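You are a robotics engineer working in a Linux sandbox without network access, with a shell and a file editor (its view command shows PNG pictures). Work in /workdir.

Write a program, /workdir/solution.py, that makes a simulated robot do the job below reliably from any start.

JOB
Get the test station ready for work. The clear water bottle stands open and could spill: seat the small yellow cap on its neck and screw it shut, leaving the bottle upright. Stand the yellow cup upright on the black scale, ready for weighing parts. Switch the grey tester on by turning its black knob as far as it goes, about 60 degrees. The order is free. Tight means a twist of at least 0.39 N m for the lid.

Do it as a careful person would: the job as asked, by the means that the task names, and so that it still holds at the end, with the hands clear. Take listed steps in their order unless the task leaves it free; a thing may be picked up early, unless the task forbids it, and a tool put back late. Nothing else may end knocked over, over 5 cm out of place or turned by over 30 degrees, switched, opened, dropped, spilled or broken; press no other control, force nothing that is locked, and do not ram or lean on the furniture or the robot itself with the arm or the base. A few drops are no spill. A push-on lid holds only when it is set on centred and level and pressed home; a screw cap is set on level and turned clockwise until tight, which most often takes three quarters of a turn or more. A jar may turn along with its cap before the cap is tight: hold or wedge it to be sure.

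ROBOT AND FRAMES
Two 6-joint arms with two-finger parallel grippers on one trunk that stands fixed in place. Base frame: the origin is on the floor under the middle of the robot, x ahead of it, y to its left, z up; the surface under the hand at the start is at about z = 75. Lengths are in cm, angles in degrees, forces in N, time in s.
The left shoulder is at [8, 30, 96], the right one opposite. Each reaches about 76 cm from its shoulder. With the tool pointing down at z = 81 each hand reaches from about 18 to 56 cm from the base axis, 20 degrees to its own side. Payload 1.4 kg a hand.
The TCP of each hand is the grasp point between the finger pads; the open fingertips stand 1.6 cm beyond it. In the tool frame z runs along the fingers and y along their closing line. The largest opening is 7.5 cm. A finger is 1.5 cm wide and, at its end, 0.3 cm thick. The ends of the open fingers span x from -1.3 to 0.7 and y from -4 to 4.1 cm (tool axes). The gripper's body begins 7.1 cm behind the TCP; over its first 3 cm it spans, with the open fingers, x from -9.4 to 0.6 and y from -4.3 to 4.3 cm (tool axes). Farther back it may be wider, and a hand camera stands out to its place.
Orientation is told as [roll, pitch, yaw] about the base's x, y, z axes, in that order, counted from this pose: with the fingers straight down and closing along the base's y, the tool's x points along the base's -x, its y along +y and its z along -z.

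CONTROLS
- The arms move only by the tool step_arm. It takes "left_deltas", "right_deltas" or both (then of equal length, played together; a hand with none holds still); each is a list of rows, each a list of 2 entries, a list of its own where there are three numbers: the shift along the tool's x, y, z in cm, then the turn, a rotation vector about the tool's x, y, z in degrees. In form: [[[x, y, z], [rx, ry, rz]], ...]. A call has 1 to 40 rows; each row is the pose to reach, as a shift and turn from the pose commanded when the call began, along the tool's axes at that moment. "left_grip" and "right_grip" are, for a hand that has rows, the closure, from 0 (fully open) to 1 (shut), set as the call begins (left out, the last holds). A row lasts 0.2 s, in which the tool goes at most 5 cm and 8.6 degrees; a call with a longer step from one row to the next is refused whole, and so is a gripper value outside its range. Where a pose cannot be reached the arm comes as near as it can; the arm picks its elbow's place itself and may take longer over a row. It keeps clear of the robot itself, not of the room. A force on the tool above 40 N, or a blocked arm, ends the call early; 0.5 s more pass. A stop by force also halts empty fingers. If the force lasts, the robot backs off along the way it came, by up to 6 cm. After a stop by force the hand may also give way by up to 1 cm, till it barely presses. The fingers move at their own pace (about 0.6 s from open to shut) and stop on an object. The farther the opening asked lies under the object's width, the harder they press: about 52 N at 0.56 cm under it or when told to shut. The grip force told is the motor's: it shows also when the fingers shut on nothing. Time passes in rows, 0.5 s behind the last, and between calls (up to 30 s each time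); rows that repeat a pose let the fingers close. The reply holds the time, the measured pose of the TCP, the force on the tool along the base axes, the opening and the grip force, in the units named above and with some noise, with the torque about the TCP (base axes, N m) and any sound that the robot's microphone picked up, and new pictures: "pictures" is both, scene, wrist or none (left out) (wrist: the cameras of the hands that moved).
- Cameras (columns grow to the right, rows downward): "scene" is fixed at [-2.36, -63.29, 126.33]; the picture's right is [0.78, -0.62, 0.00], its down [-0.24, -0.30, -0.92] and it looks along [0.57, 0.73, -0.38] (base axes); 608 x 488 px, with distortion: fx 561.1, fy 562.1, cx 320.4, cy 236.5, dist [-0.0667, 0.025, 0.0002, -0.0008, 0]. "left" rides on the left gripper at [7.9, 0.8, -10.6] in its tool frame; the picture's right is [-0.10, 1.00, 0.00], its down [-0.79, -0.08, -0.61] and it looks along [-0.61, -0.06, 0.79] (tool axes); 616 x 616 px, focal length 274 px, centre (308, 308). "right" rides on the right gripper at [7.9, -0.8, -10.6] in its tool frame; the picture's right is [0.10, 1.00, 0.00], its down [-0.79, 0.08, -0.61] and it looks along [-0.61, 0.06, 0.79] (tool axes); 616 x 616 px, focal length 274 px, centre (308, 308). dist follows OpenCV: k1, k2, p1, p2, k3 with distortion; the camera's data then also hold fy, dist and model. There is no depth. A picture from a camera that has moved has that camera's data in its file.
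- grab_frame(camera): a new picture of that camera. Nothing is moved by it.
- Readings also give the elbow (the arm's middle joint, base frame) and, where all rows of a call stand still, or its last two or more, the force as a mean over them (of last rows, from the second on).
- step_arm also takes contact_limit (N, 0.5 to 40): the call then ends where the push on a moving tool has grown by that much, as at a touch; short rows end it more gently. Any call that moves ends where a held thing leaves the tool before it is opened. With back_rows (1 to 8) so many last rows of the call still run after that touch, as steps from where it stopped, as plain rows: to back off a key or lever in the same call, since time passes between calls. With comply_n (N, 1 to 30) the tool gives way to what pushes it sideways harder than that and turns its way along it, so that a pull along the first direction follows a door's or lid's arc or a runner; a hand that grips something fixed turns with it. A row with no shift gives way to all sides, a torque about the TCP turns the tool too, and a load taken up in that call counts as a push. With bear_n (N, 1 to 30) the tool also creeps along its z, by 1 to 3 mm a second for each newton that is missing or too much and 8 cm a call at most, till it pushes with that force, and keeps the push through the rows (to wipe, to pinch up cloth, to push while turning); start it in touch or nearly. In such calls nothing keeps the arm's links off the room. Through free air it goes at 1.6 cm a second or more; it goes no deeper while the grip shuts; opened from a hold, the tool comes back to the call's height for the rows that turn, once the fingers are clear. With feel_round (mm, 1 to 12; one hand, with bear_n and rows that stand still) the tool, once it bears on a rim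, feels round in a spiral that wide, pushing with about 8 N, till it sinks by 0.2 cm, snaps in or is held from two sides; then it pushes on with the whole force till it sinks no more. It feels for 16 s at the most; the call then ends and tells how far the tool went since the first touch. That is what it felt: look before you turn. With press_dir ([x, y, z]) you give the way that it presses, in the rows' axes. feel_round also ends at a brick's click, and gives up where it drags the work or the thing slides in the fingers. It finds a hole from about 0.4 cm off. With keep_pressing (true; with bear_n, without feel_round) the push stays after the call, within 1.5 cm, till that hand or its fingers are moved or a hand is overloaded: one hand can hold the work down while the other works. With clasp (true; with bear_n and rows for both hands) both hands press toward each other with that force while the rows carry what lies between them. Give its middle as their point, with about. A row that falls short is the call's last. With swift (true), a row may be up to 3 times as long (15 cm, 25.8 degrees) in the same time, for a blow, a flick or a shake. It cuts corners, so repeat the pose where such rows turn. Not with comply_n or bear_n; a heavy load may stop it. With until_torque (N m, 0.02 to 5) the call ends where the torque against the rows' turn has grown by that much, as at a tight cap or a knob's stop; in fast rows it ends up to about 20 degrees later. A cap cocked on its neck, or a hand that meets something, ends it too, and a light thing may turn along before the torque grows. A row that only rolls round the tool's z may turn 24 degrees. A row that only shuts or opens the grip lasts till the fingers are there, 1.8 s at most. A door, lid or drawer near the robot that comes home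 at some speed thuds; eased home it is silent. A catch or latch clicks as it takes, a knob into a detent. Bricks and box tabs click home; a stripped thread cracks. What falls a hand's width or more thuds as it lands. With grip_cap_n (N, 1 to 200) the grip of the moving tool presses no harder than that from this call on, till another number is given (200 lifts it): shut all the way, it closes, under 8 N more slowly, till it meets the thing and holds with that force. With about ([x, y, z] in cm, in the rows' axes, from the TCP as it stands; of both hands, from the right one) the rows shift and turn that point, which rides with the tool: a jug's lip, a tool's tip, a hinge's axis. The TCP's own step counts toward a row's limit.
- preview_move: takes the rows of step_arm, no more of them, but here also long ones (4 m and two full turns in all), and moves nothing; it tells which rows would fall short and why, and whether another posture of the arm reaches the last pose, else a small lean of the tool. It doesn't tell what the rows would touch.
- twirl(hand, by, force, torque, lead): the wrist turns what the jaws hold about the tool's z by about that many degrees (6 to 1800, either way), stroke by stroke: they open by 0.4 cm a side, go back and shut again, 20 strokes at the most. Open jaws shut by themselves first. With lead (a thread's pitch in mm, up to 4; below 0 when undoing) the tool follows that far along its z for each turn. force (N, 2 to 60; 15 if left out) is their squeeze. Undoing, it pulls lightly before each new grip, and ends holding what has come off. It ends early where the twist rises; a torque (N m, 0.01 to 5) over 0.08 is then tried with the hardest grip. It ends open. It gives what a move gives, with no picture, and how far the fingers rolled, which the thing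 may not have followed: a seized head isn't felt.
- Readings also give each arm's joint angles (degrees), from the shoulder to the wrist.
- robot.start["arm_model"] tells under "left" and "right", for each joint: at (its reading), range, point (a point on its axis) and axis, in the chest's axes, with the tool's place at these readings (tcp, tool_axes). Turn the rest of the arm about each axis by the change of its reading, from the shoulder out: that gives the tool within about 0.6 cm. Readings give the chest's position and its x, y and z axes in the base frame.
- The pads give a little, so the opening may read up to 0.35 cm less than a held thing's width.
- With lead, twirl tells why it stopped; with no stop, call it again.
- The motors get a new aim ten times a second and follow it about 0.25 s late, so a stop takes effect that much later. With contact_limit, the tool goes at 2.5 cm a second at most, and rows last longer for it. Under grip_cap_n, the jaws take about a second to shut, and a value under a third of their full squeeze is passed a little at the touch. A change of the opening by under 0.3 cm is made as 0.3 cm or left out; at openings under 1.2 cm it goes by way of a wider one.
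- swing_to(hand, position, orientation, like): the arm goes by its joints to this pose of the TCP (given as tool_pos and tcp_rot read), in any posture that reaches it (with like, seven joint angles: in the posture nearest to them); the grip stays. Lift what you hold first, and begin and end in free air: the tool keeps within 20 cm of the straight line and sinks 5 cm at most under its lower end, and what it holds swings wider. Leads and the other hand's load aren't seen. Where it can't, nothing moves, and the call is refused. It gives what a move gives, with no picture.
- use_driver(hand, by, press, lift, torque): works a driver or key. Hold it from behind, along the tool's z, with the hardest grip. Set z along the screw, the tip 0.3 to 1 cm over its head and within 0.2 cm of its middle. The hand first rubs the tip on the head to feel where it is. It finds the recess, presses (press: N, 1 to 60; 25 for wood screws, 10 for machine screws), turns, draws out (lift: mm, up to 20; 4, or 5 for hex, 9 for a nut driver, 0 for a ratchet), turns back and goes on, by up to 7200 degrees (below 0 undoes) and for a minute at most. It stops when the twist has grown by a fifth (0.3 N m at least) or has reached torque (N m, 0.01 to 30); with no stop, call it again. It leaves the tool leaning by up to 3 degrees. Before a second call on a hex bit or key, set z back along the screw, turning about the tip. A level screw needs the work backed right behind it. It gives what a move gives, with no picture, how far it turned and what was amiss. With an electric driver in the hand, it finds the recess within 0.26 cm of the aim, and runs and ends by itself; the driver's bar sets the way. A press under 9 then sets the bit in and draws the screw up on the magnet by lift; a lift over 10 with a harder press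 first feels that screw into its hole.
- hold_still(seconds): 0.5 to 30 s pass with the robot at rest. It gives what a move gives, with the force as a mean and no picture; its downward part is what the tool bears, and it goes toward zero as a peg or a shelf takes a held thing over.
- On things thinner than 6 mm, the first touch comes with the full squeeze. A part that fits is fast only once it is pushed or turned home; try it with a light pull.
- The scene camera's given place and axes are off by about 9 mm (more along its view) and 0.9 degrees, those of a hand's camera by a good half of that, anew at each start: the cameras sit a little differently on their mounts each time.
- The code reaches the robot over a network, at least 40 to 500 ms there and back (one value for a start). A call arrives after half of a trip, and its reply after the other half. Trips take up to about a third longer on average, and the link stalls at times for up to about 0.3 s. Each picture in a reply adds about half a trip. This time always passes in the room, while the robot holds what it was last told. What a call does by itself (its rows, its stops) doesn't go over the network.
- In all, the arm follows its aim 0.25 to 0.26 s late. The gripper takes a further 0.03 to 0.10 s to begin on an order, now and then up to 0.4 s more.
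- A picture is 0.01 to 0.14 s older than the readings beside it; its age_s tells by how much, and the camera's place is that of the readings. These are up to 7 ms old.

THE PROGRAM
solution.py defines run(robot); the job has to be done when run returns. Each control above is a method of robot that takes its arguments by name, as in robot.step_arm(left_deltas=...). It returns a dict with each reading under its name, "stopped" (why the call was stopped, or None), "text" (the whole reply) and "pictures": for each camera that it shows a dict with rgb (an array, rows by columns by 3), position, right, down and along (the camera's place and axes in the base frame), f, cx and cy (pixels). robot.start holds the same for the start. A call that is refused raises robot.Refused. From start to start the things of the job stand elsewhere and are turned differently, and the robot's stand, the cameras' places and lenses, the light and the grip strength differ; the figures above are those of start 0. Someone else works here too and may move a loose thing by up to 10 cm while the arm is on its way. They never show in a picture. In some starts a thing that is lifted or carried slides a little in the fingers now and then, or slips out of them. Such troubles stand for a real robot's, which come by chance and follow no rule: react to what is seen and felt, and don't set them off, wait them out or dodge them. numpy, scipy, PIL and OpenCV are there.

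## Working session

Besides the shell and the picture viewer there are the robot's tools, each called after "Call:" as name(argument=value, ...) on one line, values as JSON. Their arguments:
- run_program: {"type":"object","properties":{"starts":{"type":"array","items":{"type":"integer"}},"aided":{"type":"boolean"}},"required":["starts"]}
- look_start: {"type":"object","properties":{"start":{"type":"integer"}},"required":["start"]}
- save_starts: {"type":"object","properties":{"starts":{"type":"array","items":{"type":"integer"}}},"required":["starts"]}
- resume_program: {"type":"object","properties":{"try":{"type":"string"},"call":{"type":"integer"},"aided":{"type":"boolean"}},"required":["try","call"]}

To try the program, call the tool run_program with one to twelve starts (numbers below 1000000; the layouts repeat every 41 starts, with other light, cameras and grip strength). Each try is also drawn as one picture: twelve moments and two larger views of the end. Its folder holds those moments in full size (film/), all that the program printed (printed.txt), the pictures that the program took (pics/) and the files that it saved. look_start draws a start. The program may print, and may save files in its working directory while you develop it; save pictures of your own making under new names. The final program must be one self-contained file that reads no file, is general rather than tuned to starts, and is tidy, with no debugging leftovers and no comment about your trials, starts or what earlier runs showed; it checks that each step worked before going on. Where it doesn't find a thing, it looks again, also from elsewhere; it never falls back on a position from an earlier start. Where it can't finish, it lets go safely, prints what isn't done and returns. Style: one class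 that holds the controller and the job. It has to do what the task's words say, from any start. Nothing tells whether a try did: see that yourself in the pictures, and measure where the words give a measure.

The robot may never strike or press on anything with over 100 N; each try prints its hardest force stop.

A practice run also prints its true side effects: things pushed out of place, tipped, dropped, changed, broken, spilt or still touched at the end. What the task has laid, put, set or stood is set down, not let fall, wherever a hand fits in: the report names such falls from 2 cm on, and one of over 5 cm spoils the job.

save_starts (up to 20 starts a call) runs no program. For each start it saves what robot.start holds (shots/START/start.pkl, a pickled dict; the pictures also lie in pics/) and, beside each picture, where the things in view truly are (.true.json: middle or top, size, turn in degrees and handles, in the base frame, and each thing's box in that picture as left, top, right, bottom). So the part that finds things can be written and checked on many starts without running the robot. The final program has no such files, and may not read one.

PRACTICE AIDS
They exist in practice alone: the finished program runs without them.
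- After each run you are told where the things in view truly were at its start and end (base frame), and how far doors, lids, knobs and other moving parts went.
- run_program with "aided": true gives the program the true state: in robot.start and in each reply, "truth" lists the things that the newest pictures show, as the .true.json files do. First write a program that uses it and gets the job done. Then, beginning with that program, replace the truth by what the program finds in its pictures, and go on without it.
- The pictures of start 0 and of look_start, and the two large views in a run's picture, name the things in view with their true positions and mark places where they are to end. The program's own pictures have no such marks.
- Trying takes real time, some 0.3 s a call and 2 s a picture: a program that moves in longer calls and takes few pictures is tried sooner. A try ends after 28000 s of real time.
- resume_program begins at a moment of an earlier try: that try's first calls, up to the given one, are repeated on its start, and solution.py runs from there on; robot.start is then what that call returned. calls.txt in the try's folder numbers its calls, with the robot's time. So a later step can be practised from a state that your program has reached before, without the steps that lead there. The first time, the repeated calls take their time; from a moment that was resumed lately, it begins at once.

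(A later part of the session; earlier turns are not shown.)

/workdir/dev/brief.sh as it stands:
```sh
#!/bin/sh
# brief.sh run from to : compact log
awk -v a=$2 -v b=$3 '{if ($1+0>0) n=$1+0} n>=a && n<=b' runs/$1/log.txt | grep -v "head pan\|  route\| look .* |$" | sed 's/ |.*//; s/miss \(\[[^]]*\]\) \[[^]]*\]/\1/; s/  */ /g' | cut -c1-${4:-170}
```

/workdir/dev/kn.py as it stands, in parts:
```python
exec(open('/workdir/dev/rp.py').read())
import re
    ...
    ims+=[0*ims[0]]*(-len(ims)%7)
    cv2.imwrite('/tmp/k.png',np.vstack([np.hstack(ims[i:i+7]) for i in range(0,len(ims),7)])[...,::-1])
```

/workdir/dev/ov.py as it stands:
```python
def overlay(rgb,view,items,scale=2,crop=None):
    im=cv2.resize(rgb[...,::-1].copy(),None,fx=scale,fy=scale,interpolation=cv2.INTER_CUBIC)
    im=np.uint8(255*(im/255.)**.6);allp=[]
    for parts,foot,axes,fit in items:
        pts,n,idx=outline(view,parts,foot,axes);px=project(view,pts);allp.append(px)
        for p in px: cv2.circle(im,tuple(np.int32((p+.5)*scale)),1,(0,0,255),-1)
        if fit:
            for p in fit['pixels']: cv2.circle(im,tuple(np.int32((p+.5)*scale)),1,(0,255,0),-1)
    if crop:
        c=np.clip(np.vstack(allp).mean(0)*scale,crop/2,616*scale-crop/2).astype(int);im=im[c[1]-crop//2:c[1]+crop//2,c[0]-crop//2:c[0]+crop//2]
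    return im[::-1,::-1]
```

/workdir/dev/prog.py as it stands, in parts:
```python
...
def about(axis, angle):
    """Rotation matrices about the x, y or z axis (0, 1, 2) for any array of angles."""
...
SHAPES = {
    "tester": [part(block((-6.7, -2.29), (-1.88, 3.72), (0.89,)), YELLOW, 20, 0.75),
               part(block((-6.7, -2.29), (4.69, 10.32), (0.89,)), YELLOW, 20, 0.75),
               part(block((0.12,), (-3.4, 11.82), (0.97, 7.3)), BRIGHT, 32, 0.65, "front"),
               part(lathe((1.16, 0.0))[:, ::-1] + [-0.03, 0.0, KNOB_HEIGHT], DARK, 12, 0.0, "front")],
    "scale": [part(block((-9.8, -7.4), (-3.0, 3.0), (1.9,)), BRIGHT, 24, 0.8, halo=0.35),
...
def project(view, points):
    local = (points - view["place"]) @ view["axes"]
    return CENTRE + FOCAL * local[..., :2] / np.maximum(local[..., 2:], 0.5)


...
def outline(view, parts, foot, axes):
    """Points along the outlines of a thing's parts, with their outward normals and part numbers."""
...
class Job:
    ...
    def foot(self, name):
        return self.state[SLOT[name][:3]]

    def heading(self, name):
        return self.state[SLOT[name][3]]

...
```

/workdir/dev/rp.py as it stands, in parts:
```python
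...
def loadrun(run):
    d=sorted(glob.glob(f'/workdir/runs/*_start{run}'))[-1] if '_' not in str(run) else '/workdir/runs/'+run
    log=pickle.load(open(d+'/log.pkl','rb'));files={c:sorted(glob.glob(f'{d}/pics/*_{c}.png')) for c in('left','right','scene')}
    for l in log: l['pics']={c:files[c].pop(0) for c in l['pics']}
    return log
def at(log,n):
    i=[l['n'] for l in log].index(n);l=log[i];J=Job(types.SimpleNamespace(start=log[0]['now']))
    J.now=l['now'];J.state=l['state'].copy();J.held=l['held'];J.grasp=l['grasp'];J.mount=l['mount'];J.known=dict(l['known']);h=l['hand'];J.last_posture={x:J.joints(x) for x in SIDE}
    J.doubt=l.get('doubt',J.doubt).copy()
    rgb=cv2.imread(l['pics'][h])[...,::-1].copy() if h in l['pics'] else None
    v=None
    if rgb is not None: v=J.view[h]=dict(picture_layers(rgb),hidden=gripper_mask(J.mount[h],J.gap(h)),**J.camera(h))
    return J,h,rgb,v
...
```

Call:
run_program(starts=[256,270,279,280,276,272,267,263], aided=true)

```text
start 256: the program ran to its end; ended at 339 s after 159 calls; force stops 0; side effects: none; picture: runs/031_start256/film.png
truly, at the start (base frame, cm): plastic cup middle [42.8, -20.5, 80.0], turned 61.0 degrees; bench scale pan top [70.8, -2.0, 76.8], turned -90.0 degrees; tester power knob middle [67.1, 17.8, 79.0], turned to 0.0 degrees (shut 0.0, open 60.0); water bottle middle [42.6, 8.6, 85.6], turned 126.0 degrees; lid middle [40.0, 29.0, 75.6], turned -90.0 degrees; thin wire end middle [39.7, 34.8, 75.1], turned -79.0 degrees; plug block middle [56.7, 33.8, 75.7], turned -91.0 degrees; switch wire middle [38.6, 47.3, 75.1]; batch card middle [57.0, -29.0, 75.1], turned -86.0 degrees; ink pad middle [58.0, -42.2, 75.8], turned -90.0 degrees; black wire middle [57.4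, 41.1, 75.3]; plug block middle [60.3, 34.3, 75.4], turned -86.0 degrees; tenth switch lever middle [41.1, 51.9, 75.3], turned to -0.0 degrees (shut 0.0, open 16.0); first switch lever middle [35.0, 52.1, 75.3], turned to -0.0 degrees (shut 0.0, open 16.0); red wire middle [59.1, 41.4, 75.3]; test switch middle [55.0, -13.5, 75.3], turned -90.0 degrees
truly, at the end (base frame, cm): plastic cup middle [71.2, -1.8, 81.8], turned 79.0 degrees; bench scale pan top [70.8, -2.0, 76.8], turned -90.0 degrees; tester power knob middle [67.1, 17.8, 79.0], turned to 60.0 degrees (shut 0.0, open 60.0); water bottle middle [42.7, 8.8, 85.6], turned 120.0 degrees; switch wire middle [38.6, 47.3, 75.1]; lid middle [42.7, 8.8, 96.0], turned 21.0 degrees; micro switch middle [35.0, 53.5, 75.3], turned -90.0 degrees; micro switch middle [41.1, 53.2, 75.4], turned -91.0 degrees; ink pad middle [58.0, -42.2, 75.8], turned -90.0 degrees; plug block middle [56.7, 33.8, 75.7], turned -91.0 degrees; black wire middle [57.4, 41.1, 75.3]; batch card middle [57.0, -29.0, 75.1], turned -86.0 degrees; switch wire middle [38.2, 65.3, 75.1]; switch wire middle [42.0, 64.4, 75.2]; red wire middle [59.1, 41.4, 75.3]; switch wire middle [40.8, 65.7, 75.3]
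truly, parts that move: tester power knob turns from 0 (shut) to 60 (open) degrees: 0 at the start, 0 to 60 on the way, 60 at the end; tenth switch lever turns from 0 (shut) to 16 (open) degrees: -0 at the start, -0 to -0 on the way, -0 at the end; first switch lever turns from 0 (shut) to 16 (open) degrees: -0 at the start, -0 to -0 on the way, -0 at the end; bench scale tare button slides from 0 (shut) to 2 (open) mm: -0 at the start, -0 to -0 on the way, -0 at the end; test switch lever turns from 0 (shut) to 16 (open) degrees: -0 at the start, -0 to -0 on the way, -0 at the end
The test station is ready.

start 270: the program ran to its end; ended at 338 s after 153 calls; force stops 0; side effects: none; picture: runs/031_start270/film.png
truly, at the start (base frame, cm): plastic cup middle [22.4, -29.4, 80.0], turned -69.0 degrees; bench scale pan top [28.0, -65.8, 76.8], turned -180.0 degrees; tester power knob middle [47.8, -62.1, 79.0], turned to 0.0 degrees (shut 0.0, open 60.0); water bottle middle [41.4, -29.0, 85.6], turned 26.0 degrees; lid middle [59.0, -35.0, 75.6], turned -180.0 degrees; front wire end of the test switch middle [44.8, -48.1, 75.1], turned 5.0 degrees; plug block middle [63.8, -51.7, 75.7], turned 179.0 degrees; switch wire middle [30.8, -49.1, 75.1]; switch wire middle [77.3, -33.6, 75.1]; switch wire middle [30.8, -50.9, 75.1]; plug block middle [64.3, -55.3, 75.4], turned -176.0 degrees; black wire middle [71.1, -52.4, 75.3]; red wire middle [71.4, -54.1, 75.3]; plug block middle [63.8, -59.4, 75.4], turned 179.0 degrees; micro switch middle [83.5, -30.0, 75.3], turned -180.0 degrees; micro switch middle [83.2, -36.1, 75.4], turned 179.0 degrees
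truly, at the end (base frame, cm): plastic cup middle [28.2, -66.4, 81.8], turned -175.0 degrees; bench scale pan top [28.0, -65.8, 76.8], turned -180.0 degrees; tester power knob middle [47.8, -62.1, 79.0], turned to 60.0 degrees (shut 0.0, open 60.0); water bottle middle [40.9, -29.1, 85.6], turned 9.0 degrees; lid middle [40.9, -29.1, 96.0], turned -98.0 degrees; switch wire middle [30.8, -49.1, 75.1]; switch wire middle [30.8, -50.9, 75.1]; bench scale tare button middle [22.5, -55.4, 76.9], slid to -0.0 (shut 0.0, open 0.2); test switch middle [16.5, -50.0, 75.3], turned -180.0 degrees; bench scale middle [28.0, -64.0, 75.9], turned -180.0 degrees; marker pen middle [12.0, -63.0, 75.9], turned -95.0 degrees; batch card middle [1.0, -52.0, 75.1], turned -176.0 degrees
truly, parts that move: tester power knob turns from 0 (shut) to 60 (open) degrees: 0 at the start, 0 to 60 on the way, 60 at the end; bench scale tare button slides from 0 (shut) to 2 (open) mm: -0 at the start, -0 to -0 on the way, -0 at the end; top bench pedestal drawer slides from 0 (shut) to 455 (open) mm: 0 at the start, 0 to 0 on the way, 0 at the end; tenth switch lever turns from 0 (shut) to 16 (open) degrees: -0 at the start, -0 to -0 on the way, -0 at the end; first switch lever turns from 0 (shut) to 16 (open) degrees: -0 at the start, -0 to -0 on the way, -0 at the end
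The test station is ready.

start 279: the program ran to its end; ended at 347 s after 162 calls; force stops 0; side effects: none; picture: runs/031_start279/film.png
truly, at the start (base frame, cm): plastic cup middle [47.5, -13.1, 80.0], turned 123.0 degrees; bench scale pan top [75.8, -17.0, 76.8], turned -90.0 degrees; tester power knob middle [72.1, 2.8, 79.0], turned to 0.0 degrees (shut 0.0, open 60.0); water bottle middle [35.4, -12.0, 85.6], turned 145.0 degrees; switch wire middle [43.6, 32.3, 75.1]; first switch lever middle [40.0, 37.1, 75.3], turned to -0.0 degrees (shut 0.0, open 16.0); micro switch middle [40.0, 38.5, 75.3], turned -90.0 degrees; micro switch middle [46.1, 38.2, 75.4], turned -91.0 degrees; lid middle [45.0, 14.0, 75.6], turned -90.0 degrees; test switch middle [60.0, -28.5, 75.3], turned -90.0 degrees; switch wire middle [43.2, 50.3, 75.1]; switch wire middle [47.0, 49.4, 75.2]; switch wire middle [45.8, 50.7, 75.3]; black wire middle [62.4, 26.1, 75.3]; ferrite core middle [63.1, 34.0, 75.7], turned -87.0 degrees; black wire middle [62.1, 39.9, 75.4]
truly, at the end (base frame, cm): plastic cup middle [47.5, -13.1, 80.0], turned 123.0 degrees; bench scale pan top [75.8, -17.0, 76.8], turned -90.0 degrees; tester power knob middle [72.1, 2.8, 79.0], turned to 60.0 degrees (shut 0.0, open 60.0); water bottle middle [34.8, -12.4, 85.6], turned 135.0 degrees; lid middle [34.8, -12.4, 96.0], turned 60.0 degrees; micro switch middle [40.0, 38.5, 75.3], turned -90.0 degrees; switch wire middle [43.6, 32.3, 75.1]; micro switch middle [46.1, 38.2, 75.4], turned -91.0 degrees; switch wire middle [43.2, 50.3, 75.1]; switch wire middle [45.8, 50.7, 75.3]; switch wire middle [47.0, 49.4, 75.2]; test switch middle [60.0, -28.5, 75.3], turned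 -90.0 degrees; batch card middle [62.0, -44.0, 75.1], turned -86.0 degrees; black wire middle [62.4, 26.1, 75.3]
truly, parts that move: tester power knob turns from 0 (shut) to 60 (open) degrees: 0 at the start, 0 to 60 on the way, 60 at the end; first switch lever turns from 0 (shut) to 16 (open) degrees: -0 at the start, -0 to -0 on the way, -0 at the end; bench scale tare button slides from 0 (shut) to 2 (open) mm: -0 at the start, -0 to -0 on the way, -0 at the end; test switch lever turns from 0 (shut) to 16 (open) degrees: -0 at the start, -0 to -0 on the way, -0 at the end; tenth switch lever turns from 0 (shut) to 16 (open) degrees: -0 at the start, -0 to -0 on the way, -0 at the end; second switch lever turns from 0 (shut) to 16 (open) degrees: -0 at the start, -0 to -0 on the way, -0 at the end
Trouble: the cup is not where it was.
Trouble: the cup is not where it was.
Trouble: the cup is not where it was.
Trouble: the cup is not where it was.
Trouble: the right arm finds no clear way.
Trouble: the cup is not where it was.
Trouble: the cup is not where it was.
Trouble: the cup is not where it was.
Trouble: the cup is not where it was.
Not done: the cup is not on the scale.

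start 280: the program ran to its end; ended at 252 s after 121 calls; force stops 0; side effects: none; picture: runs/031_start280/film.png
truly, at the start (base frame, cm): plastic cup middle [47.1, -21.0, 80.0], turned -158.0 degrees; bench scale pan top [80.8, -12.0, 76.8], turned -90.0 degrees; tester power knob middle [77.1, 7.8, 79.0], turned to 0.0 degrees (shut 0.0, open 60.0); water bottle middle [38.7, -6.8, 85.6], turned 55.0 degrees; switch wire middle [48.6, 37.3, 75.1]; first switch lever middle [45.0, 42.1, 75.3], turned to -0.0 degrees (shut 0.0, open 16.0); micro switch middle [45.0, 43.5, 75.3], turned -90.0 degrees; lid middle [50.0, 19.0, 75.6], turned -90.0 degrees; micro switch middle [51.1, 43.2, 75.4], turned -91.0 degrees; test switch middle [65.0, -23.5, 75.3], turned -90.0 degrees; switch wire middle [48.2, 55.3, 75.1]; switch wire middle [52.0, 54.4, 75.2]; plug block middle [66.7, 23.8, 75.7], turned -91.0 degrees; black wire middle [67.4, 31.1, 75.3]; switch wire middle [50.8, 55.7, 75.3]; batch card middle [67.0, -39.0, 75.1], turned -86.0 degrees
truly, at the end (base frame, cm): plastic cup middle [47.1, -21.0, 80.0], turned -158.0 degrees; bench scale pan top [80.8, -12.0, 76.8], turned -90.0 degrees; tester power knob middle [77.1, 7.8, 79.0], turned to 60.0 degrees (shut 0.0, open 60.0); water bottle middle [38.9, -6.7, 85.6], turned 53.0 degrees; micro switch middle [45.0, 43.5, 75.3], turned -90.0 degrees; lid middle [38.9, -6.7, 96.0], turned -38.0 degrees; switch wire middle [48.6, 37.3, 75.1]; micro switch middle [51.1, 43.2, 75.4], turned -91.0 degrees; switch wire middle [48.2, 55.3, 75.1]; switch wire middle [50.8, 55.7, 75.3]; switch wire middle [52.0, 54.4, 75.2]
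truly, parts that move: tester power knob turns from 0 (shut) to 60 (open) degrees: 0 at the start, 0 to 60 on the way, 60 at the end; first switch lever turns from 0 (shut) to 16 (open) degrees: -0 at the start, -0 to -0 on the way, -0 at the end; bench scale tare button slides from 0 (shut) to 2 (open) mm: -0 at the start, -0 to -0 on the way, -0 at the end; tenth switch lever turns from 0 (shut) to 16 (open) degrees: -0 at the start, -0 to -0 on the way, -0 at the end; test switch lever turns from 0 (shut) to 16 (open) degrees: -0 at the start, -0 to -0 on the way, -0 at the end
Trouble: no arm can take the cup to the scale.
Trouble: no arm can take the cup to the scale.
Trouble: no arm can take the cup to the scale.
Trouble: no arm can take the cup to the scale.
Trouble: no arm can take the cup to the scale.
Trouble: no arm can take the cup to the scale.
Trouble: no arm can take the cup to the scale.
Trouble: no arm can take the cup to the scale.
Not done: the cup is not on the scale.

start 276: the program ran to its end; ended at 290 s after 140 calls; force stops 0; side effects: none; picture: runs/031_start276/film.png
truly, at the start (base frame, cm): plastic cup middle [45.6, -6.0, 80.0], turned -57.0 degrees; bench scale pan top [62.8, -23.2, 76.8], turned -135.0 degrees; tester power knob middle [74.2, -6.6, 79.0], turned to 0.0 degrees (shut 0.0, open 60.0); water bottle middle [55.6, 16.2, 85.6], turned 55.0 degrees; batch card middle [33.9, -32.5, 75.1], turned -131.0 degrees; rubber stamp middle [43.8, -39.6, 78.9], turned -125.0 degrees; test switch lever middle [42.5, -21.2, 75.3], turned to -0.0 degrees (shut 0.0, open 16.0); marker pen middle [49.5, -32.5, 75.9], turned -50.0 degrees; test switch middle [43.5, -20.2, 75.3], turned -135.0 degrees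; bench scale tare button middle [51.5, -19.7, 76.9], slid to -0.0 (shut 0.0, open 0.2); sponge middle [38.2, -49.5, 76.6]; ink pad middle [25.3, -42.6, 75.8], turned -135.0 degrees; bench scale middle [61.5, -21.9, 75.9], turned -135.0 degrees; switch wire middle [54.2, -10.7, 75.1]; switch wire middle [52.9, -9.4, 75.1]; lid middle [62.9, 20.5, 75.6], turned -135.0 degrees
truly, at the end (base frame, cm): plastic cup middle [63.0, -23.2, 81.8], turned -87.0 degrees; bench scale pan top [62.8, -23.2, 76.8], turned -135.0 degrees; tester power knob middle [74.2, -6.6, 79.0], turned to 60.0 degrees (shut 0.0, open 60.0); water bottle middle [55.6, 16.1, 85.6], turned 54.0 degrees; ink pad middle [25.3, -42.6, 75.8], turned -135.0 degrees; batch card middle [33.9, -32.5, 75.1], turned -131.0 degrees; rubber stamp middle [43.8, -39.6, 78.9], turned -125.0 degrees; sponge middle [38.2, -49.5, 76.6]; pliers middle [24.0, -54.0, 75.8], turned -40.0 degrees; lid middle [55.6, 16.1, 96.0], turned 13.0 degrees; marker pen middle [49.5, -32.5, 75.9], turned -50.0 degrees; test switch lever middle [42.5, -21.2, 75.3], turned to -0.0 degrees (shut 0.0, open 16.0); test switch middle [43.5, -20.2, 75.3], turned -135.0 degrees; bench scale tare button middle [51.5, -19.7, 76.9], slid to -0.0 (shut 0.0, open 0.2); parts bin middle [49.1, -66.1, 81.2], turned -135.0 degrees; parts bin middle [61.9, -53.4, 81.2], turned -135.0 degrees
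truly, parts that move: tester power knob turns from 0 (shut) to 60 (open) degrees: 0 at the start, 0 to 60 on the way, 60 at the end; test switch lever turns from 0 (shut) to 16 (open) degrees: -0 at the start, -0 to -0 on the way, -0 at the end; bench scale tare button slides from 0 (shut) to 2 (open) mm: -0 at the start, -0 to -0 on the way, -0 at the end; tenth switch lever turns from 0 (shut) to 16 (open) degrees: -0 at the start, -0 to -0 on the way, -0 at the end; first switch lever turns from 0 (shut) to 16 (open) degrees: -0 at the start, -0 to -0 on the way, -0 at the end
The test station is ready.

start 272: the program ran to its end; ended at 494 s after 267 calls; force stops 3, the hardest at 40 N; side effects: none; picture: runs/031_start272/film.png
truly, at the start (base frame, cm): plastic cup middle [39.6, -16.0, 80.0], turned 170.0 degrees; bench scale pan top [66.3, -26.7, 76.8], turned -135.0 degrees; tester power knob middle [77.7, -10.1, 79.0], turned to 0.0 degrees (shut 0.0, open 60.0); water bottle middle [58.5, 23.3, 85.6], turned 79.0 degrees; batch card middle [37.5, -36.1, 75.1], turned -131.0 degrees; test switch lever middle [46.0, -24.7, 75.3], turned to -0.0 degrees (shut 0.0, open 16.0); test switch middle [47.0, -23.7, 75.3], turned -135.0 degrees; rubber stamp middle [47.4, -43.1, 78.9], turned -125.0 degrees; marker pen middle [53.0, -36.1, 75.9], turned -50.0 degrees; bench scale tare button middle [55.1, -23.3, 76.9], slid to -0.0 (shut 0.0, open 0.2); ink pad middle [28.8, -46.1, 75.8], turned -135.0 degrees; sponge middle [41.7, -53.0, 76.6]; switch wire middle [56.4, -12.9, 75.1]; switch wire middle [57.8, -14.2, 75.1]; bench scale middle [65.1, -25.5, 75.9], turned -135.0 degrees; lid middle [66.5, 17.0, 75.6], turned -135.0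 degrees
truly, at the end (base frame, cm): plastic cup middle [67.1, -26.6, 81.8], turned 157.0 degrees; bench scale pan top [66.3, -26.7, 76.8], turned -135.0 degrees; tester power knob middle [77.7, -10.1, 79.0], turned to 60.0 degrees (shut 0.0, open 60.0); water bottle middle [58.4, 22.9, 85.6], turned 80.0 degrees; ink pad middle [28.8, -46.1, 75.8], turned -135.0 degrees; batch card middle [37.5, -36.1, 75.1], turned -131.0 degrees; rubber stamp middle [47.4, -43.1, 78.9], turned -125.0 degrees; lid middle [58.4, 22.9, 96.0], turned -87.0 degrees; sponge middle [41.7, -53.0, 76.6]; pliers middle [27.5, -57.6, 75.8], turned -40.0 degrees; test switch lever middle [46.0, -24.7, 75.3], turned to -0.0 degrees (shut 0.0, open 16.0); test switch middle [47.0, -23.7, 75.3], turned -135.0 degrees; marker pen middle [53.0, -36.1, 75.9], turned -50.0 degrees; bench scale tare button middle [55.1, -23.3, 76.9], slid to -0.0 (shut 0.0, open 0.2)
truly, parts that move: tester power knob turns from 0 (shut) to 60 (open) degrees: 0 at the start, 0 to 60 on the way, 60 at the end; test switch lever turns from 0 (shut) to 16 (open) degrees: -0 at the start, -0 to -0 on the way, -0 at the end; bench scale tare button slides from 0 (shut) to 2 (open) mm: -0 at the start, -0 to -0 on the way, -0 at the end; top bench pedestal drawer slides from 0 (shut) to 455 (open) mm: 0 at the start, 0 to 0 on the way, 0 at the end; tenth switch lever turns from 0 (shut) to 16 (open) degrees: -0 at the start, -0 to -0 on the way, -0 at the end; first switch lever turns from 0 (shut) to 16 (open) degrees: -0 at the start, -0 to -0 on the way, -0 at the end
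Trouble: the left arm was stopped: stopped in row 9 (left hand): the force on the tool passed its limit at 40 N (the readings are from after the stop); the commanded pose is now the measured one.
Trouble: the neck is not where it was.
Trouble: the left arm was stopped: a pose is out of reach.
The test station is ready.

start 267: the program ran to its end; ended at 308 s after 154 calls; force stops 0; side effects: none; picture: runs/031_start267/film.png
truly, at the start (base frame, cm): plastic cup middle [35.0, -14.8, 80.0], turned -62.0 degrees; bench scale pan top [62.8, -23.2, 76.8], turned -135.0 degrees; tester power knob middle [74.2, -6.6, 79.0], turned to 0.0 degrees (shut 0.0, open 60.0); water bottle middle [52.6, 18.4, 85.6], turned 88.0 degrees; batch card middle [33.9, -32.5, 75.1], turned -131.0 degrees; rubber stamp middle [43.8, -39.6, 78.9], turned -125.0 degrees; test switch lever middle [42.5, -21.2, 75.3], turned to -0.0 degrees (shut 0.0, open 16.0); marker pen middle [49.5, -32.5, 75.9], turned -50.0 degrees; test switch middle [43.5, -20.2, 75.3], turned -135.0 degrees; bench scale tare button middle [51.5, -19.7, 76.9], slid to -0.0 (shut 0.0, open 0.2); sponge middle [38.2, -49.5, 76.6]; ink pad middle [25.3, -42.6, 75.8], turned -135.0 degrees; bench scale middle [61.5, -21.9, 75.9], turned -135.0 degrees; switch wire middle [54.2, -10.7, 75.1]; lid middle [62.9, 20.5, 75.6], turned -135.0 degrees; switch wire middle [52.9, -9.4, 75.1]
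truly, at the end (base frame, cm): plastic cup middle [63.5, -23.1, 81.8], turned -86.0 degrees; bench scale pan top [62.8, -23.2, 76.8], turned -135.0 degrees; tester power knob middle [74.2, -6.6, 79.0], turned to 60.0 degrees (shut 0.0, open 60.0); water bottle middle [52.5, 18.1, 85.6], turned 87.0 degrees; ink pad middle [25.3, -42.6, 75.8], turned -135.0 degrees; batch card middle [33.9, -32.5, 75.1], turned -131.0 degrees; rubber stamp middle [43.8, -39.6, 78.9], turned -125.0 degrees; sponge middle [38.2, -49.5, 76.6]; lid middle [52.5, 18.1, 96.0], turned 14.0 degrees; pliers middle [24.0, -54.0, 75.8], turned -40.0 degrees; marker pen middle [49.5, -32.5, 75.9], turned -50.0 degrees; test switch lever middle [42.5, -21.2, 75.3], turned to -0.0 degrees (shut 0.0, open 16.0); test switch middle [43.5, -20.2, 75.3], turned -135.0 degrees; bench scale tare button middle [51.5, -19.7, 76.9], slid to -0.0 (shut 0.0, open 0.2); parts bin middle [49.1, -66.1, 81.2], turned -135.0 degrees; parts bin middle [61.9, -53.4, 81.2], turned -135.0 degrees
truly, parts that move: tester power knob turns from 0 (shut) to 60 (open) degrees: 0 at the start, 0 to 60 on the way, 60 at the end; test switch lever turns from 0 (shut) to 16 (open) degrees: -0 at the start, -0 to -0 on the way, -0 at the end; bench scale tare button slides from 0 (shut) to 2 (open) mm: -0 at the start, -0 to -0 on the way, -0 at the end; tenth switch lever turns from 0 (shut) to 16 (open) degrees: -0 at the start, -0 to -0 on the way, -0 at the end; first switch lever turns from 0 (shut) to 16 (open) degrees: -0 at the start, -0 to -0 on the way, -0 at the end
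The test station is ready.

start 263: the program ran to its end; ended at 319 s after 153 calls; force stops 0; side effects: none; picture: runs/031_start263/film.png
truly, at the start (base frame, cm): plastic cup middle [30.8, -1.7, 80.0], turned -7.0 degrees; bench scale pan top [59.3, -26.7, 76.8], turned -135.0 degrees; tester power knob middle [70.7, -10.1, 79.0], turned to 0.0 degrees (shut 0.0, open 60.0); water bottle middle [48.1, 21.2, 85.6], turned 39.0 degrees; test switch lever middle [39.0, -24.7, 75.3], turned to -0.0 degrees (shut 0.0, open 16.0); test switch middle [39.9, -23.7, 75.3], turned -135.0 degrees; marker pen middle [46.0, -36.1, 75.9], turned -50.0 degrees; bench scale tare button middle [48.0, -23.3, 76.9], slid to -0.0 (shut 0.0, open 0.2); rubber stamp middle [40.3, -43.1, 78.9], turned -125.0 degrees; batch card middle [30.4, -36.1, 75.1], turned -131.0 degrees; bench scale middle [58.0, -25.5, 75.9], turned -135.0 degrees; switch wire middle [50.7, -14.2, 75.1]; switch wire middle [49.4, -12.9, 75.1]; sponge middle [34.6, -53.0, 76.6]; lid middle [59.4, 17.0, 75.6], turned -135.0 degrees; ink pad middle [21.8, -46.1, 75.8], turned -135.0 degrees
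truly, at the end (base frame, cm): plastic cup middle [60.2, -26.8, 81.8], turned -49.0 degrees; bench scale pan top [59.3, -26.7, 76.8], turned -135.0 degrees; tester power knob middle [70.7, -10.1, 79.0], turned to 60.0 degrees (shut 0.0, open 60.0); water bottle middle [48.1, 21.3, 85.6], turned 36.0 degrees; lid middle [48.1, 21.3, 96.0], turned -105.0 degrees; rubber stamp middle [40.3, -43.1, 78.9], turned -125.0 degrees; batch card middle [30.4, -36.1, 75.1], turned -131.0 degrees; ink pad middle [21.8, -46.1, 75.8], turned -135.0 degrees; sponge middle [34.6, -53.0, 76.6]; marker pen middle [46.0, -36.1, 75.9], turned -50.0 degrees; test switch lever middle [39.0, -24.7, 75.3], turned to -0.0 degrees (shut 0.0, open 16.0); test switch middle [39.9, -23.7, 75.3], turned -135.0 degrees; bench scale tare button middle [48.0, -23.3, 76.9], slid to -0.0 (shut 0.0, open 0.2); pliers middle [20.4, -57.6, 75.8], turned -40.0 degrees; bench scale middle [58.0, -25.5, 75.9], turned -135.0 degrees; parts bin middle [58.3, -56.9, 81.2], turned -135.0 degrees
truly, parts that move: tester power knob turns from 0 (shut) to 60 (open) degrees: 0 at the start, 0 to 60 on the way, 60 at the end; test switch lever turns from 0 (shut) to 16 (open) degrees: -0 at the start, -0 to -0 on the way, -0 at the end; bench scale tare button slides from 0 (shut) to 2 (open) mm: -0 at the start, -0 to -0 on the way, -0 at the end; tenth switch lever turns from 0 (shut) to 16 (open) degrees: -0 at the start, -0 to -0 on the way, -0 at the end; first switch lever turns from 0 (shut) to 16 (open) degrees: -0 at the start, -0 to -0 on the way, -0 at the end
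The test station is ready.
```

```bash
cd /workdir; grep -n "weigh_cup" runs/031_start279/log.txt | head -2; awk '/== weigh_cup/{c++} c>=1&&c<3' runs/031_start279/log.txt | cut -c1-200 | head -30; echo; grep "look\|plan" runs/031_start280/log.txt | head -24 | cut -c1-200
```

```text
49:== weigh_cup
60:== weigh_cup
== weigh_cup
 plan no arm can take the cup to the 3.4 
    right [0.1 -3.5 10.  0. 68.1 5.1] 52.0
37  route 0.1s 1 
38 96s go l [30.  38. 104.  14.8 25.4 -0.3] miss [-0.04 0.04 0.01] [-0.2 0.4 -0.3] F [0 -2 -3] Tz 0.06 0.0 gap 0.0 
== take right cup [0.08 -3.48 9.98 0.  68.08 5.07] 52.04641661032531
39 98s grip r 4.5 -> 4.5 0.0
39  route 0.3s 1 
40 103s go r [49.7 -16.1 92.8 52.1 67.8  5.2] miss [0.  -0.04 -0.16] [0. -0.2 0.1] F [-5 -1 0] Tz -0.06 0.06 gap 4.5 
41  look r scale[0.02 -0.22] cap[45.2 14. ] | cap:1.0:4 cap:1.0:5 scale:0.8:5 scale:0.8:6
!! take the cup is not where it was
== weigh_cup
== search cup
41  route 0.2s 1 
42 108s go r [42. -20.1 104.  42.2 15.1  0.5] miss [0.01 -0.06 -0.04] [0.2 0.1 0.5] F [-3 0 -2] Tz -0.03 0.02 gap 4.5 
43  look r tester[0.1 -0.16] scale[74. -17.2] cap[0.15 0.01] bottle[-0.01 -0.06] cup[0.02 -0.1 ] | tester:0.8:3 tester:0.8:3 scale:1.0:2 scale:1.0:3 cup:1.0:0 cap:1.0:2 cap:1.0:2 bottle:0.5:3 bottle:0
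 plan no arm can take the cup to the 3.4 
    right [0.1 -3.5 10.  0. 68.1 5.1] 52.0
== take right cup [0.08 -3.48 9.98 0.  68.08 5.07] 52.02768397100989
44 111s grip r 4.5 -> 4.5 0.1
44  route 0.2s 1 
45 115s go r [49.6 -16.1 92.8 52.3 67.8  5.5] miss [-0.05 -0.  -0.18] [0.2 -0.3 0.4] F [0 -1 4] Tz 0.01 0.04 gap 4.5 
46  look r scale[0.03 -0.25] cap[45.2 14. ] | cap:1.0:5 cap:1.0:6 scale:0.8:4 scale:0.8:5
!! take the cup is not where it was

12  look l |
12  look l |
12  look l cap[0.56 -0.44] tester[0.89 0.25] | tester:0.7:3 cap:1.0:3
12  look l scale[79.9 -12.2] tester[0.55 0.06] cap[0.31 -0.11] bottle[0.52 -0.26] | tester:0.7:3 tester:0.7:3 scale:0.9:16 bottle:0.7:4 cap:1.0:1 cap:1.0:1
12  look l scale[79.8 -12.1] tester[0.53 0.1 ] cap[0.32 -0.08] | tester:0.8:3 tester:0.8:3 scale:1.0:4 scale:1.0:5 cap:1.0:1 cap:1.0:1
12  look l cap[0.25 -0.04] tester[0.47 0.17] bottle[0.48 -0.19] | tester:0.8:3 tester:0.8:3 bottle:0.8:6 bottle:0.8:6 cap:1.0:2 cap:1.0:2
23  look r cup[0.23 -0.29] | cup:1.0:4
23  look r |
23  look r scale[79.4 -12. ] | scale:0.9:3 scale:0.9:4
23  look r cap[-0.01 -0.02] scale[79.1 -11.9] cup[0.12 0.04] tester[0.03 0.09] bottle[0.1 -0.2] | tester:0.7:3 tester:0.7:4 scale:0.9:2 scale:0.9:2 cup:1.0:1 cup:1.0:1 bottle:0.6:14 bottle:0.6:19 cap:
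23  look r scale[79.1 -11.9] tester[0.03 0.09] cap[-0.01 -0. ] | tester:0.5:1 tester:0.5:2 scale:0.9:3 scale:0.9:5 cap:1.0:2 cap:1.0:2
23  look r scale[79.1 -11.9] cap[-0.03 0.05] cup[0.07 -0.02] bottle[0.06 -0.13] | scale:0.9:2 scale:0.9:2 cup:1.0:1 cup:1.0:1 bottle:0.7:2 bottle:0.7:6 cap:1.0:0 cap:1.0:1
 plan no arm reaches the knob 5.5 
27  look l tester[0.04 0. ] | tester:0.4:9 tester:0.4:12
29  look l tester[0.03 0.01] | tester:0.4:6 tester:0.4:13
32  look l tester[0.03 0.01] | tester:0.3:5 tester:0.3:5
39  look l tester[0.03 0.03] | tester:0.4:5 tester:0.4:11
 plan no arm can take the cup to the inf 
 plan no arm can take the cup to the inf 
 plan no arm can take the cup to the inf 
 plan no arm can take the cup to the inf 
 plan no arm can take the cap to the 5.5 
42  look l scale[79.1 -12. ] tester[0.03 0.04] cap[0.01 -0.02] | tester:0.8:7 tester:0.8:8 scale:0.7:7 scale:0.7:7 cap:1.0:14 cap:1.0:15
44  look l scale[79.1 -12. ] tester[0.05 0.02] cap[0.02 -0.02] | tester:0.8:10 tester:0.8:11 scale:0.8:8 scale:0.8:9 cap:1.0:21 cap:1.0:23
```

```bash
cd /workdir; grep -n "==\|!!\|TEXT\|EVENT" runs/031_start272/log.txt | cut -c1-220; awk '/== seat_cap/{c++} c>=1' runs/031_start272/log.txt | head -5 | cut -c1-100
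```

```text
27:== switch_on
35:== push_knob right -1 [27. 65. 75.] 0.2
49:  TEXT 40 ['heard: click']
55:== weigh_cup
58:== take right cup [-0.82 3.39 9.81 0.  35.27 -8.16] 22.47372804643844
75:== put_down right [0. 1. 2. 3. 4. 5. 6. 7.]
95:== let_go right
99:== close_bottle
100:== fetch_cap
105:== take left cap [-0.81 -0.05 1.83 0.  52.17 6.34] 44.98083425948776
117:  TEXT 80 ['stopped in row 9 (left hand): the force on the tool passed its limit at 40 N (the readings are from after the stop); the commanded pose is now the measured one']
118:!! drive the left arm was stopped: stopped in row 9 (left hand): the force on the tool passed its limit at 40 N (the readings are from after the stop); the commanded pose is now the measured one
120:== close_bottle
121:== fetch_cap
124:== take left cap [-0.75 0.  1.71 0.  48.  0. ] 38.545558611213124
151:== take right bottle [0. 0. 11. 0. 85. 0.] 45.27172327354348
169:== seat_cap left 17.72303521877721 -47.276964781222794
185:!! seat_cap the neck is not where it was
187:== let_go right
193:== close_bottle
194:== search bottle
210:== take right bottle [0. 0. 11. 0. 85. 0.] 45.15025443612572
231:== seat_cap left -2.363980125255332 -67.36398012525534
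261:== tighten left 48.68481168969886 -2.363980125255332 -67.36398012525534
317:== let_go left
319:  TEXT 215 ["left hand out of reach, approached as far as the arm can: row 2 (row 2: the arm can't take that pose from this posture; short by 0.6 cm and 0.0 degrees)"]
320:!! drive the left arm was stopped: a pose is out of reach
321:== let_go right
322:  TEXT 216 ['stopped in row 1 (left hand): the force on the tool passed its limit at 40 N (the readings are from after the stop); the commanded pose is now the measured one']
325:== close_bottle
334:EVENT cap moved [58.6 23.9 96.1] -> [58.3 22.8 96. ] tilt 0 calls 212 222
337:== take right bottle [0. 0. 11. 0. 85. 0.] 44.831669050690735
370:== tighten left 42 7.824108890435055 -57.175891109564944
387:== let_go left
390:== let_go right
395:== search cup
403:== weigh_cup
== seat_cap left 17.72303521877721 -47.276964781222794
113 226s go l [58.3 22.9 102.2 15.6 47.1 -2.1] miss [0.24 -0.24 0.81] [-2.1 -0.4 -2.1] F [6 -1 2] Tz
114 228s go l [58.  23.2 101.2 16.9 44.7 -0.2] miss [-0.08 0.01 -0.28] [0.4 -1.2 0.9] F [-6 1 -2] Tz
115 229s go l [58.2 22.9 101.7 16.9 45.3 -0.4] miss [0.12 -0.2  0.32] [-0.9 -0.2 -0.7] F [0 0 0] Tz 
116 230s go l [58.  23. 101.4 18.2 44.6  1. ] miss [-0.05 -0.13 -0.07] [0.2 -0.5 0.7] F [-1 1 -1] Tz
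```

```bash
cd /workdir; dev/brief.sh 031_start272 73 126 175; dev/brief.sh 031_start272 208 219 175
```

```text
73 159s go l [65. 16. 82.6 46.2 51.5 8.1] [-0.5 0.22 -1.29] F [2 0 -1] Tz 0.05 -0.03 gap 4.67 
74 look l cap[0.42 -0.05]
75 162s go l [66.6 16.2 79.5 44.6 52.2 5.9] [0.26 -0.11 -0.4 ] F [6 -5 0] Tz 0.04 -0.02 gap 4.67 
76 163s go l [66.7 16.2 81.5 44.6 53.4 5.5] [0.27 -0.18 1.64] F [-9 5 1] Tz -0.04 -0.02 gap 4.67 
77 165s go l [65.6 16.6 78.4 45.9 49.2 8. ] [-0.75 0.28 -1.65] F [-1 -1 0] Tz 0.08 -0.02 gap 4.67 
78 166s go l [66.8 16.2 81. 44.5 53.7 4.8] [0.51 -0.11 1.21] F [2 -1 -1] Tz -0.06 -0.04 gap 4.67 
79 look l cap[0.84 -0.55]
 TEXT 80 ['stopped in row 9 (left hand): the force on the tool passed its limit at 40 N (the readings are from after the stop); the commanded pose is now the measured one']
!! drive the left arm was stopped: stopped in row 9 (left hand): the force on the tool passed its limit at 40 N (the readings are from after the stop); the commanded pose is n
81 171s go l [66.6 16. 81.6 43.9 52.4 5.2] [-0.19 -0.17 0.58] F [8 -5 -1] Tz 0.04 -0.03 gap 4.67 
== close_bottle
== fetch_cap
 plan no arm can take the cap to the 22.4 
 left [-0.7 0. 1.7 0. 48. 0. ] 38.5
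== take left cap [-0.75 0. 1.71 0. 48. 0. ] 38.545558611213124
82 173s grip l 4.7 -> 4.67 0.1
83 174s go l [66. 15.1 84.4 37.4 46.7 -0.5] [0.02 -0.3 0.67] F [6 -2 0] Tz 0.02 0.0 gap 4.67 
84 look l cap[0.65 -0.03]
85 178s go l [66. 16.2 79.4 38. 46.4 0.7] [-0.43 -0.25 -0.31] F [-5 1 1] Tz 0.0 0.02 gap 4.67 
86 179s go l [66.3 16.3 79.5 37.7 46.6 -0.2] [-0.15 -0.19 -0.18] F [-1 0 1] Tz 0.01 0.0 gap 4.67 
87 181s go l [66.4 16.3 79.5 37.7 46.9 -0.5] [-0.02 -0.24 -0.11] F [5 -1 0] Tz -0.06 0.05 gap 4.67 
88 182s go l [66.5 16.5 79.8 38.3 47.5 -0.4] [0.04 -0.08 0.13] F [1 -1 -1] Tz 0.0 0.03 gap 4.67 
89 look l cap[0.46 0.08]
90 185s go l [66.3 16.4 77.2 38. 47.7 -0.4] [0.06 -0.21 0.51] F [3 -2 2] Tz 0.01 0.0 gap 4.67 
91 186s go l [66.2 16.3 76.7 36.9 46.6 -1.3] [-0.04 -0.34 -0.04] F [3 -2 2] Tz 0.06 0.0 gap 4.67 
92 187s go l [66.4 16.6 76.7 37.6 47.5 -0.9] [0.11 0.02 -0.01] F [3 -2 1] Tz -0.01 0.01 gap 4.67 
93 189s grip l 0.0 -> 3.07 24.9
94 191s go l [66.4 16.9 81.9 38.2 47.6 -0.5] [0.11 0.2 0.93] F [-3 1 -2] Tz 0.01 0.01 gap 3.04 
 true cap [66.4, 17.1, 80.7] -136.0 0 
95 grasp cap sup [1.] [0.6] centre [0.4 -0.02 1.26] was [0.41 -0.02 1.24] true [0.88 0.17 0.91] turn [-0.4 -1.8 -0.1]
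 plan the bottle is not within reach 3.4 
 left 47.5 45.3 17.7 -47.3
96 195s go l [61.7 13.9 90.9 44.5 58. -2.1] [0.16 0.27 0.45] F [1 0 -2] Tz -0.02 0.01 gap 3.04 
97 197s go l [55.1 10.7 100.1 25.3 44.8 -7.2] [0.35 0.2 0.74] F [4 -3 2] Tz 0.07 -0.01 gap 3.04 
98 200s go l [58.6 23.4 105.9 16.5 46.6 -1.2] [0.5 0.32 0.59] F [4 -2 1] Tz 0.07 -0.02 gap 3.04 
99 201s go l [58.5 23. 102. 15.9 46.9 -1.7] [0.4 -0.02 0.68] F [6 -1 3] Tz -0.04 0.02 gap 3.04 
100 look l neck[0.22 -0.04]
 true cap [58.7, 23.2, 100.6] -157.0 1 
== take right bottle [0. 0. 11. 0. 85. 0.] 45.27172327354348
101 203s grip r 7.5 -> 7.46 0.1
102 210s go r [50.3 14.6 88.3 45.2 84.1 0.3] [0.03 -0.12 -0.62] F [-3 -4 2] Tz 0.0 -0.01 gap 7.46 
103 look r bottle[0.24 -0.01]
 true cap [58.6, 23.2, 100.6] -157.0 1 
104 look l neck[0.21 -0.01]
 true cap [58.6, 23.2, 100.6] -157.0 1 
105 214s go r [52.8 17.2 86.3 45.5 84.8 0. ] [0.09 -0.05 -0.33] F [-7 -5 4] Tz -0.07 -0.03 gap 7.46 
106 216s go r [52.8 17.4 86.6 45.5 85.3 -0. ] [-0.01 0.05 -0.04] F [1 1 -1] Tz -0.01 0.01 gap 7.46 
107 look r bottle[0.2 0.01]
 true cap [58.6, 23.2, 100.6] -157.0 1 
108 look l neck[0.18 0.02]
 true cap [58.6, 23.2, 100.6] -157.0 1 
109 221s go r [58.6 23.3 85.5 45.2 85. -0.1] [-0.09 -0.04 -0.43] F [-6 -7 2] Tz -0.01 -0.01 gap 7.46 
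110 223s go r [58.8 23.3 86.2 45.2 86.1 0.1] [0.13 -0.01 0.29] F [-2 -2 1] Tz -0.02 -0.04 gap 7.46 
111 224s go r [58.7 23.3 86. 45.2 85.4 0.1] [-0.01 0.04 0.05] F [-3 -2 1] Tz 0.04 -0.06 gap 7.46 
112 225s grip r 0.0 -> 6.02 39.6
== seat_cap left 17.72303521877721 -47.276964781222794
113 226s go l [58.3 22.9 102.2 15.6 47.1 -2.1] [0.24 -0.24 0.81] F [6 -1 2] Tz -0.04 0.03 gap 3.04 
114 228s go l [58. 23.2 101.2 16.9 44.7 -0.2] [-0.08 0.01 -0.28] F [-6 1 -2] Tz 0.02 0.03 gap 3.04 
115 229s go l [58.2 22.9 101.7 16.9 45.3 -0.4] [0.12 -0.2 0.32] F [0 0 0] Tz -0.03 0.01 gap 3.04 
116 230s go l [58. 23. 101.4 18.2 44.6 1. ] [-0.05 -0.13 -0.07] F [-1 1 -1] Tz -0.04 -0.04 gap 3.04 
117 look l neck[0.07 -0.07]
 true cap [58.0, 23.1, 100.4] -157.0 2 
 true bottle [58.6, 23.4, 85.7] 80.0 0 
117 grasp cap sup [0.92] [0.6] centre [1.13 0.23 0.08] was [0.47 0.18 1.29] true [0.75 0.09 0.82] turn [-0.6 1.9 0. ]
118 233s go l [58.3 22.9 99.9 16.8 48.6 -1.1] [0.17 -0.06 0.68] F [8 -2 3] Tz -0.02 -0.02 gap 3.04 
119 234s go l [57.8 23. 99. 16.2 46.4 -1.4] [-0.21 0.06 -0.31] F [-6 0 -1] Tz 0.06 0.04 gap 3.04 
120 235s go l [58. 22.9 99.1 16.9 47. -1. ] [-0.08 -0.04 -0.18] F [-5 2 -1] Tz 0.0 0.03 gap 3.04 
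121 236s go l [58.1 22.8 99.3 17.3 47.7 -0.6] [0.05 -0.12 0.1 ] F [-5 3 -2] Tz -0.06 0.0 gap 3.04 
122 look l
 true cap [58.3, 23.0, 98.2] -157.0 1 
 true bottle [58.6, 23.4, 85.7] 80.0 0 
!! seat_cap the neck is not where it was
123 239s go l [58.7 23.2 102.4 17.2 48.7 -0.7] [0.67 0.1 0.93] F [-5 1 -2] Tz 0.05 -0.02 gap 3.04 
== let_go right
124 240s grip r 7.5 -> 7.49 0.1
125 243s go r [52.8 17.3 86.4 45. 85.1 0.1] [-0.04 -0.02 -0.34] F [3 5 -3] Tz 0.03 0.03 gap 7.49 
126 look l tester[0.29 -0.02]
 true cap [58.9, 23.1, 101.3] -157.0 2 
126 grasp cap sup [0.8] [0.62] centre [0.55 0.07 1.04] was [0.42 0.08 1.27] true [0.76 -0.08 0.84] turn [-1.4 -1.4 1.1]
== close_bottle
== search bottle
208 377s grip l 0.0 -> 3.04 49.8
209 381s go l [59.4 23.1 96.2 -69.8 49.1 -4.7] [0.32 -0.9 0.88] F [-10 -6 0] Tz 1.17 -1.0 gap 2.94 
210 382s go l [60.1 23.1 97.7 -73.3 50.4 -1.3] [0.95 -0.98 2.34] F [-11 -7 0] Tz 1.23 -1.05 gap 2.91 
211 383s go l [59.5 23.1 96.5 -75. 49.8 -4.4] [0.2 -0.86 0.5 ] F [14 -1 5] Tz 0.81 -0.91 gap 2.91 
211 turn_cap 0.0s True 
212 neck_gap 0.0s 0.24 
== let_go left
213 385s grip l 4.5 -> 4.51 0.0
 TEXT 215 ["left hand out of reach, approached as far as the arm can: row 2 (row 2: the arm can't take that pose from this posture; short by 0.6 cm and 0.0 degrees)"]
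!! drive the left arm was stopped: a pose is out of reach
== let_go right
 TEXT 216 ['stopped in row 1 (left hand): the force on the tool passed its limit at 40 N (the readings are from after the stop); the commanded pose is now the measured one']
216 388s grip r 7.5 -> 7.46 0.0
217 392s go r [52.9 17. 86.5 44.4 84.2 1.4] [-0.14 -0.12 0.07] F [4 3 -2] Tz 0.06 -0.03 gap 7.46 
== close_bottle
 plan the bottle is not within reach 2.8 
 left 42 44.8 7.8 -57.2
218 400s go r [29.9 -37.9 104. -14.7 25. 0.2] [-0.07 0.11 -0.04] F [-1 3 -4] Tz -0.03 0.0 gap 7.46 
219 403s go l [59.4 20. 102.4 -74.5 59. -7.8] [0.21 -0.42 -3.02] F [-14 -1 -6] Tz 0.0 -0.05 gap 4.51 
```

```bash
cd /workdir; cat > dev/pics.py <<'E'
"""pics.py RUN:CALL ... -> /tmp/k.png"""
exec(open('/workdir/dev/rp.py').read())
ims=[]
for a in sys.argv[1:]:
    run,n=a.split(':');log=loadrun(run);J,h,rgb,v=at(log,int(n));im=rgb.copy()
    for name in J.known:
        if name in J.held.values(): continue
        p=outline(v,SHAPES[name],J.foot(name),about(2,J.heading(name)))[0]
        for x in project(v,p): cv2.circle(im,tuple(int(c) for c in np.clip(x,-9,999)),1,(255,0,0))
    cv2.putText(im,a,(4,14),0,0.5,(255,0,0));ims.append(cv2.resize(im,(460,460),interpolation=cv2.INTER_AREA) if len(sys.argv)>3 else im)
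k=min(3,len(ims));ims+=[0*ims[0]]*(-len(ims)%k)
cv2.imwrite('/tmp/k.png',np.vstack([np.hstack(ims[i:i+k]) for i in range(0,len(ims),k)])[...,::-1])
E
python3 dev/pics.py 031_start279:41 031_start272:77 031_start272:125
```

```text
Traceback (most recent call last):
  File "/workdir/dev/pics.py", line 5, in <module>
    run,n=a.split(':');log=loadrun(run);J,h,rgb,v=at(log,int(n));im=rgb.copy()
                                                                    ^^^^^^^^
AttributeError: 'NoneType' object has no attribute 'copy'
```

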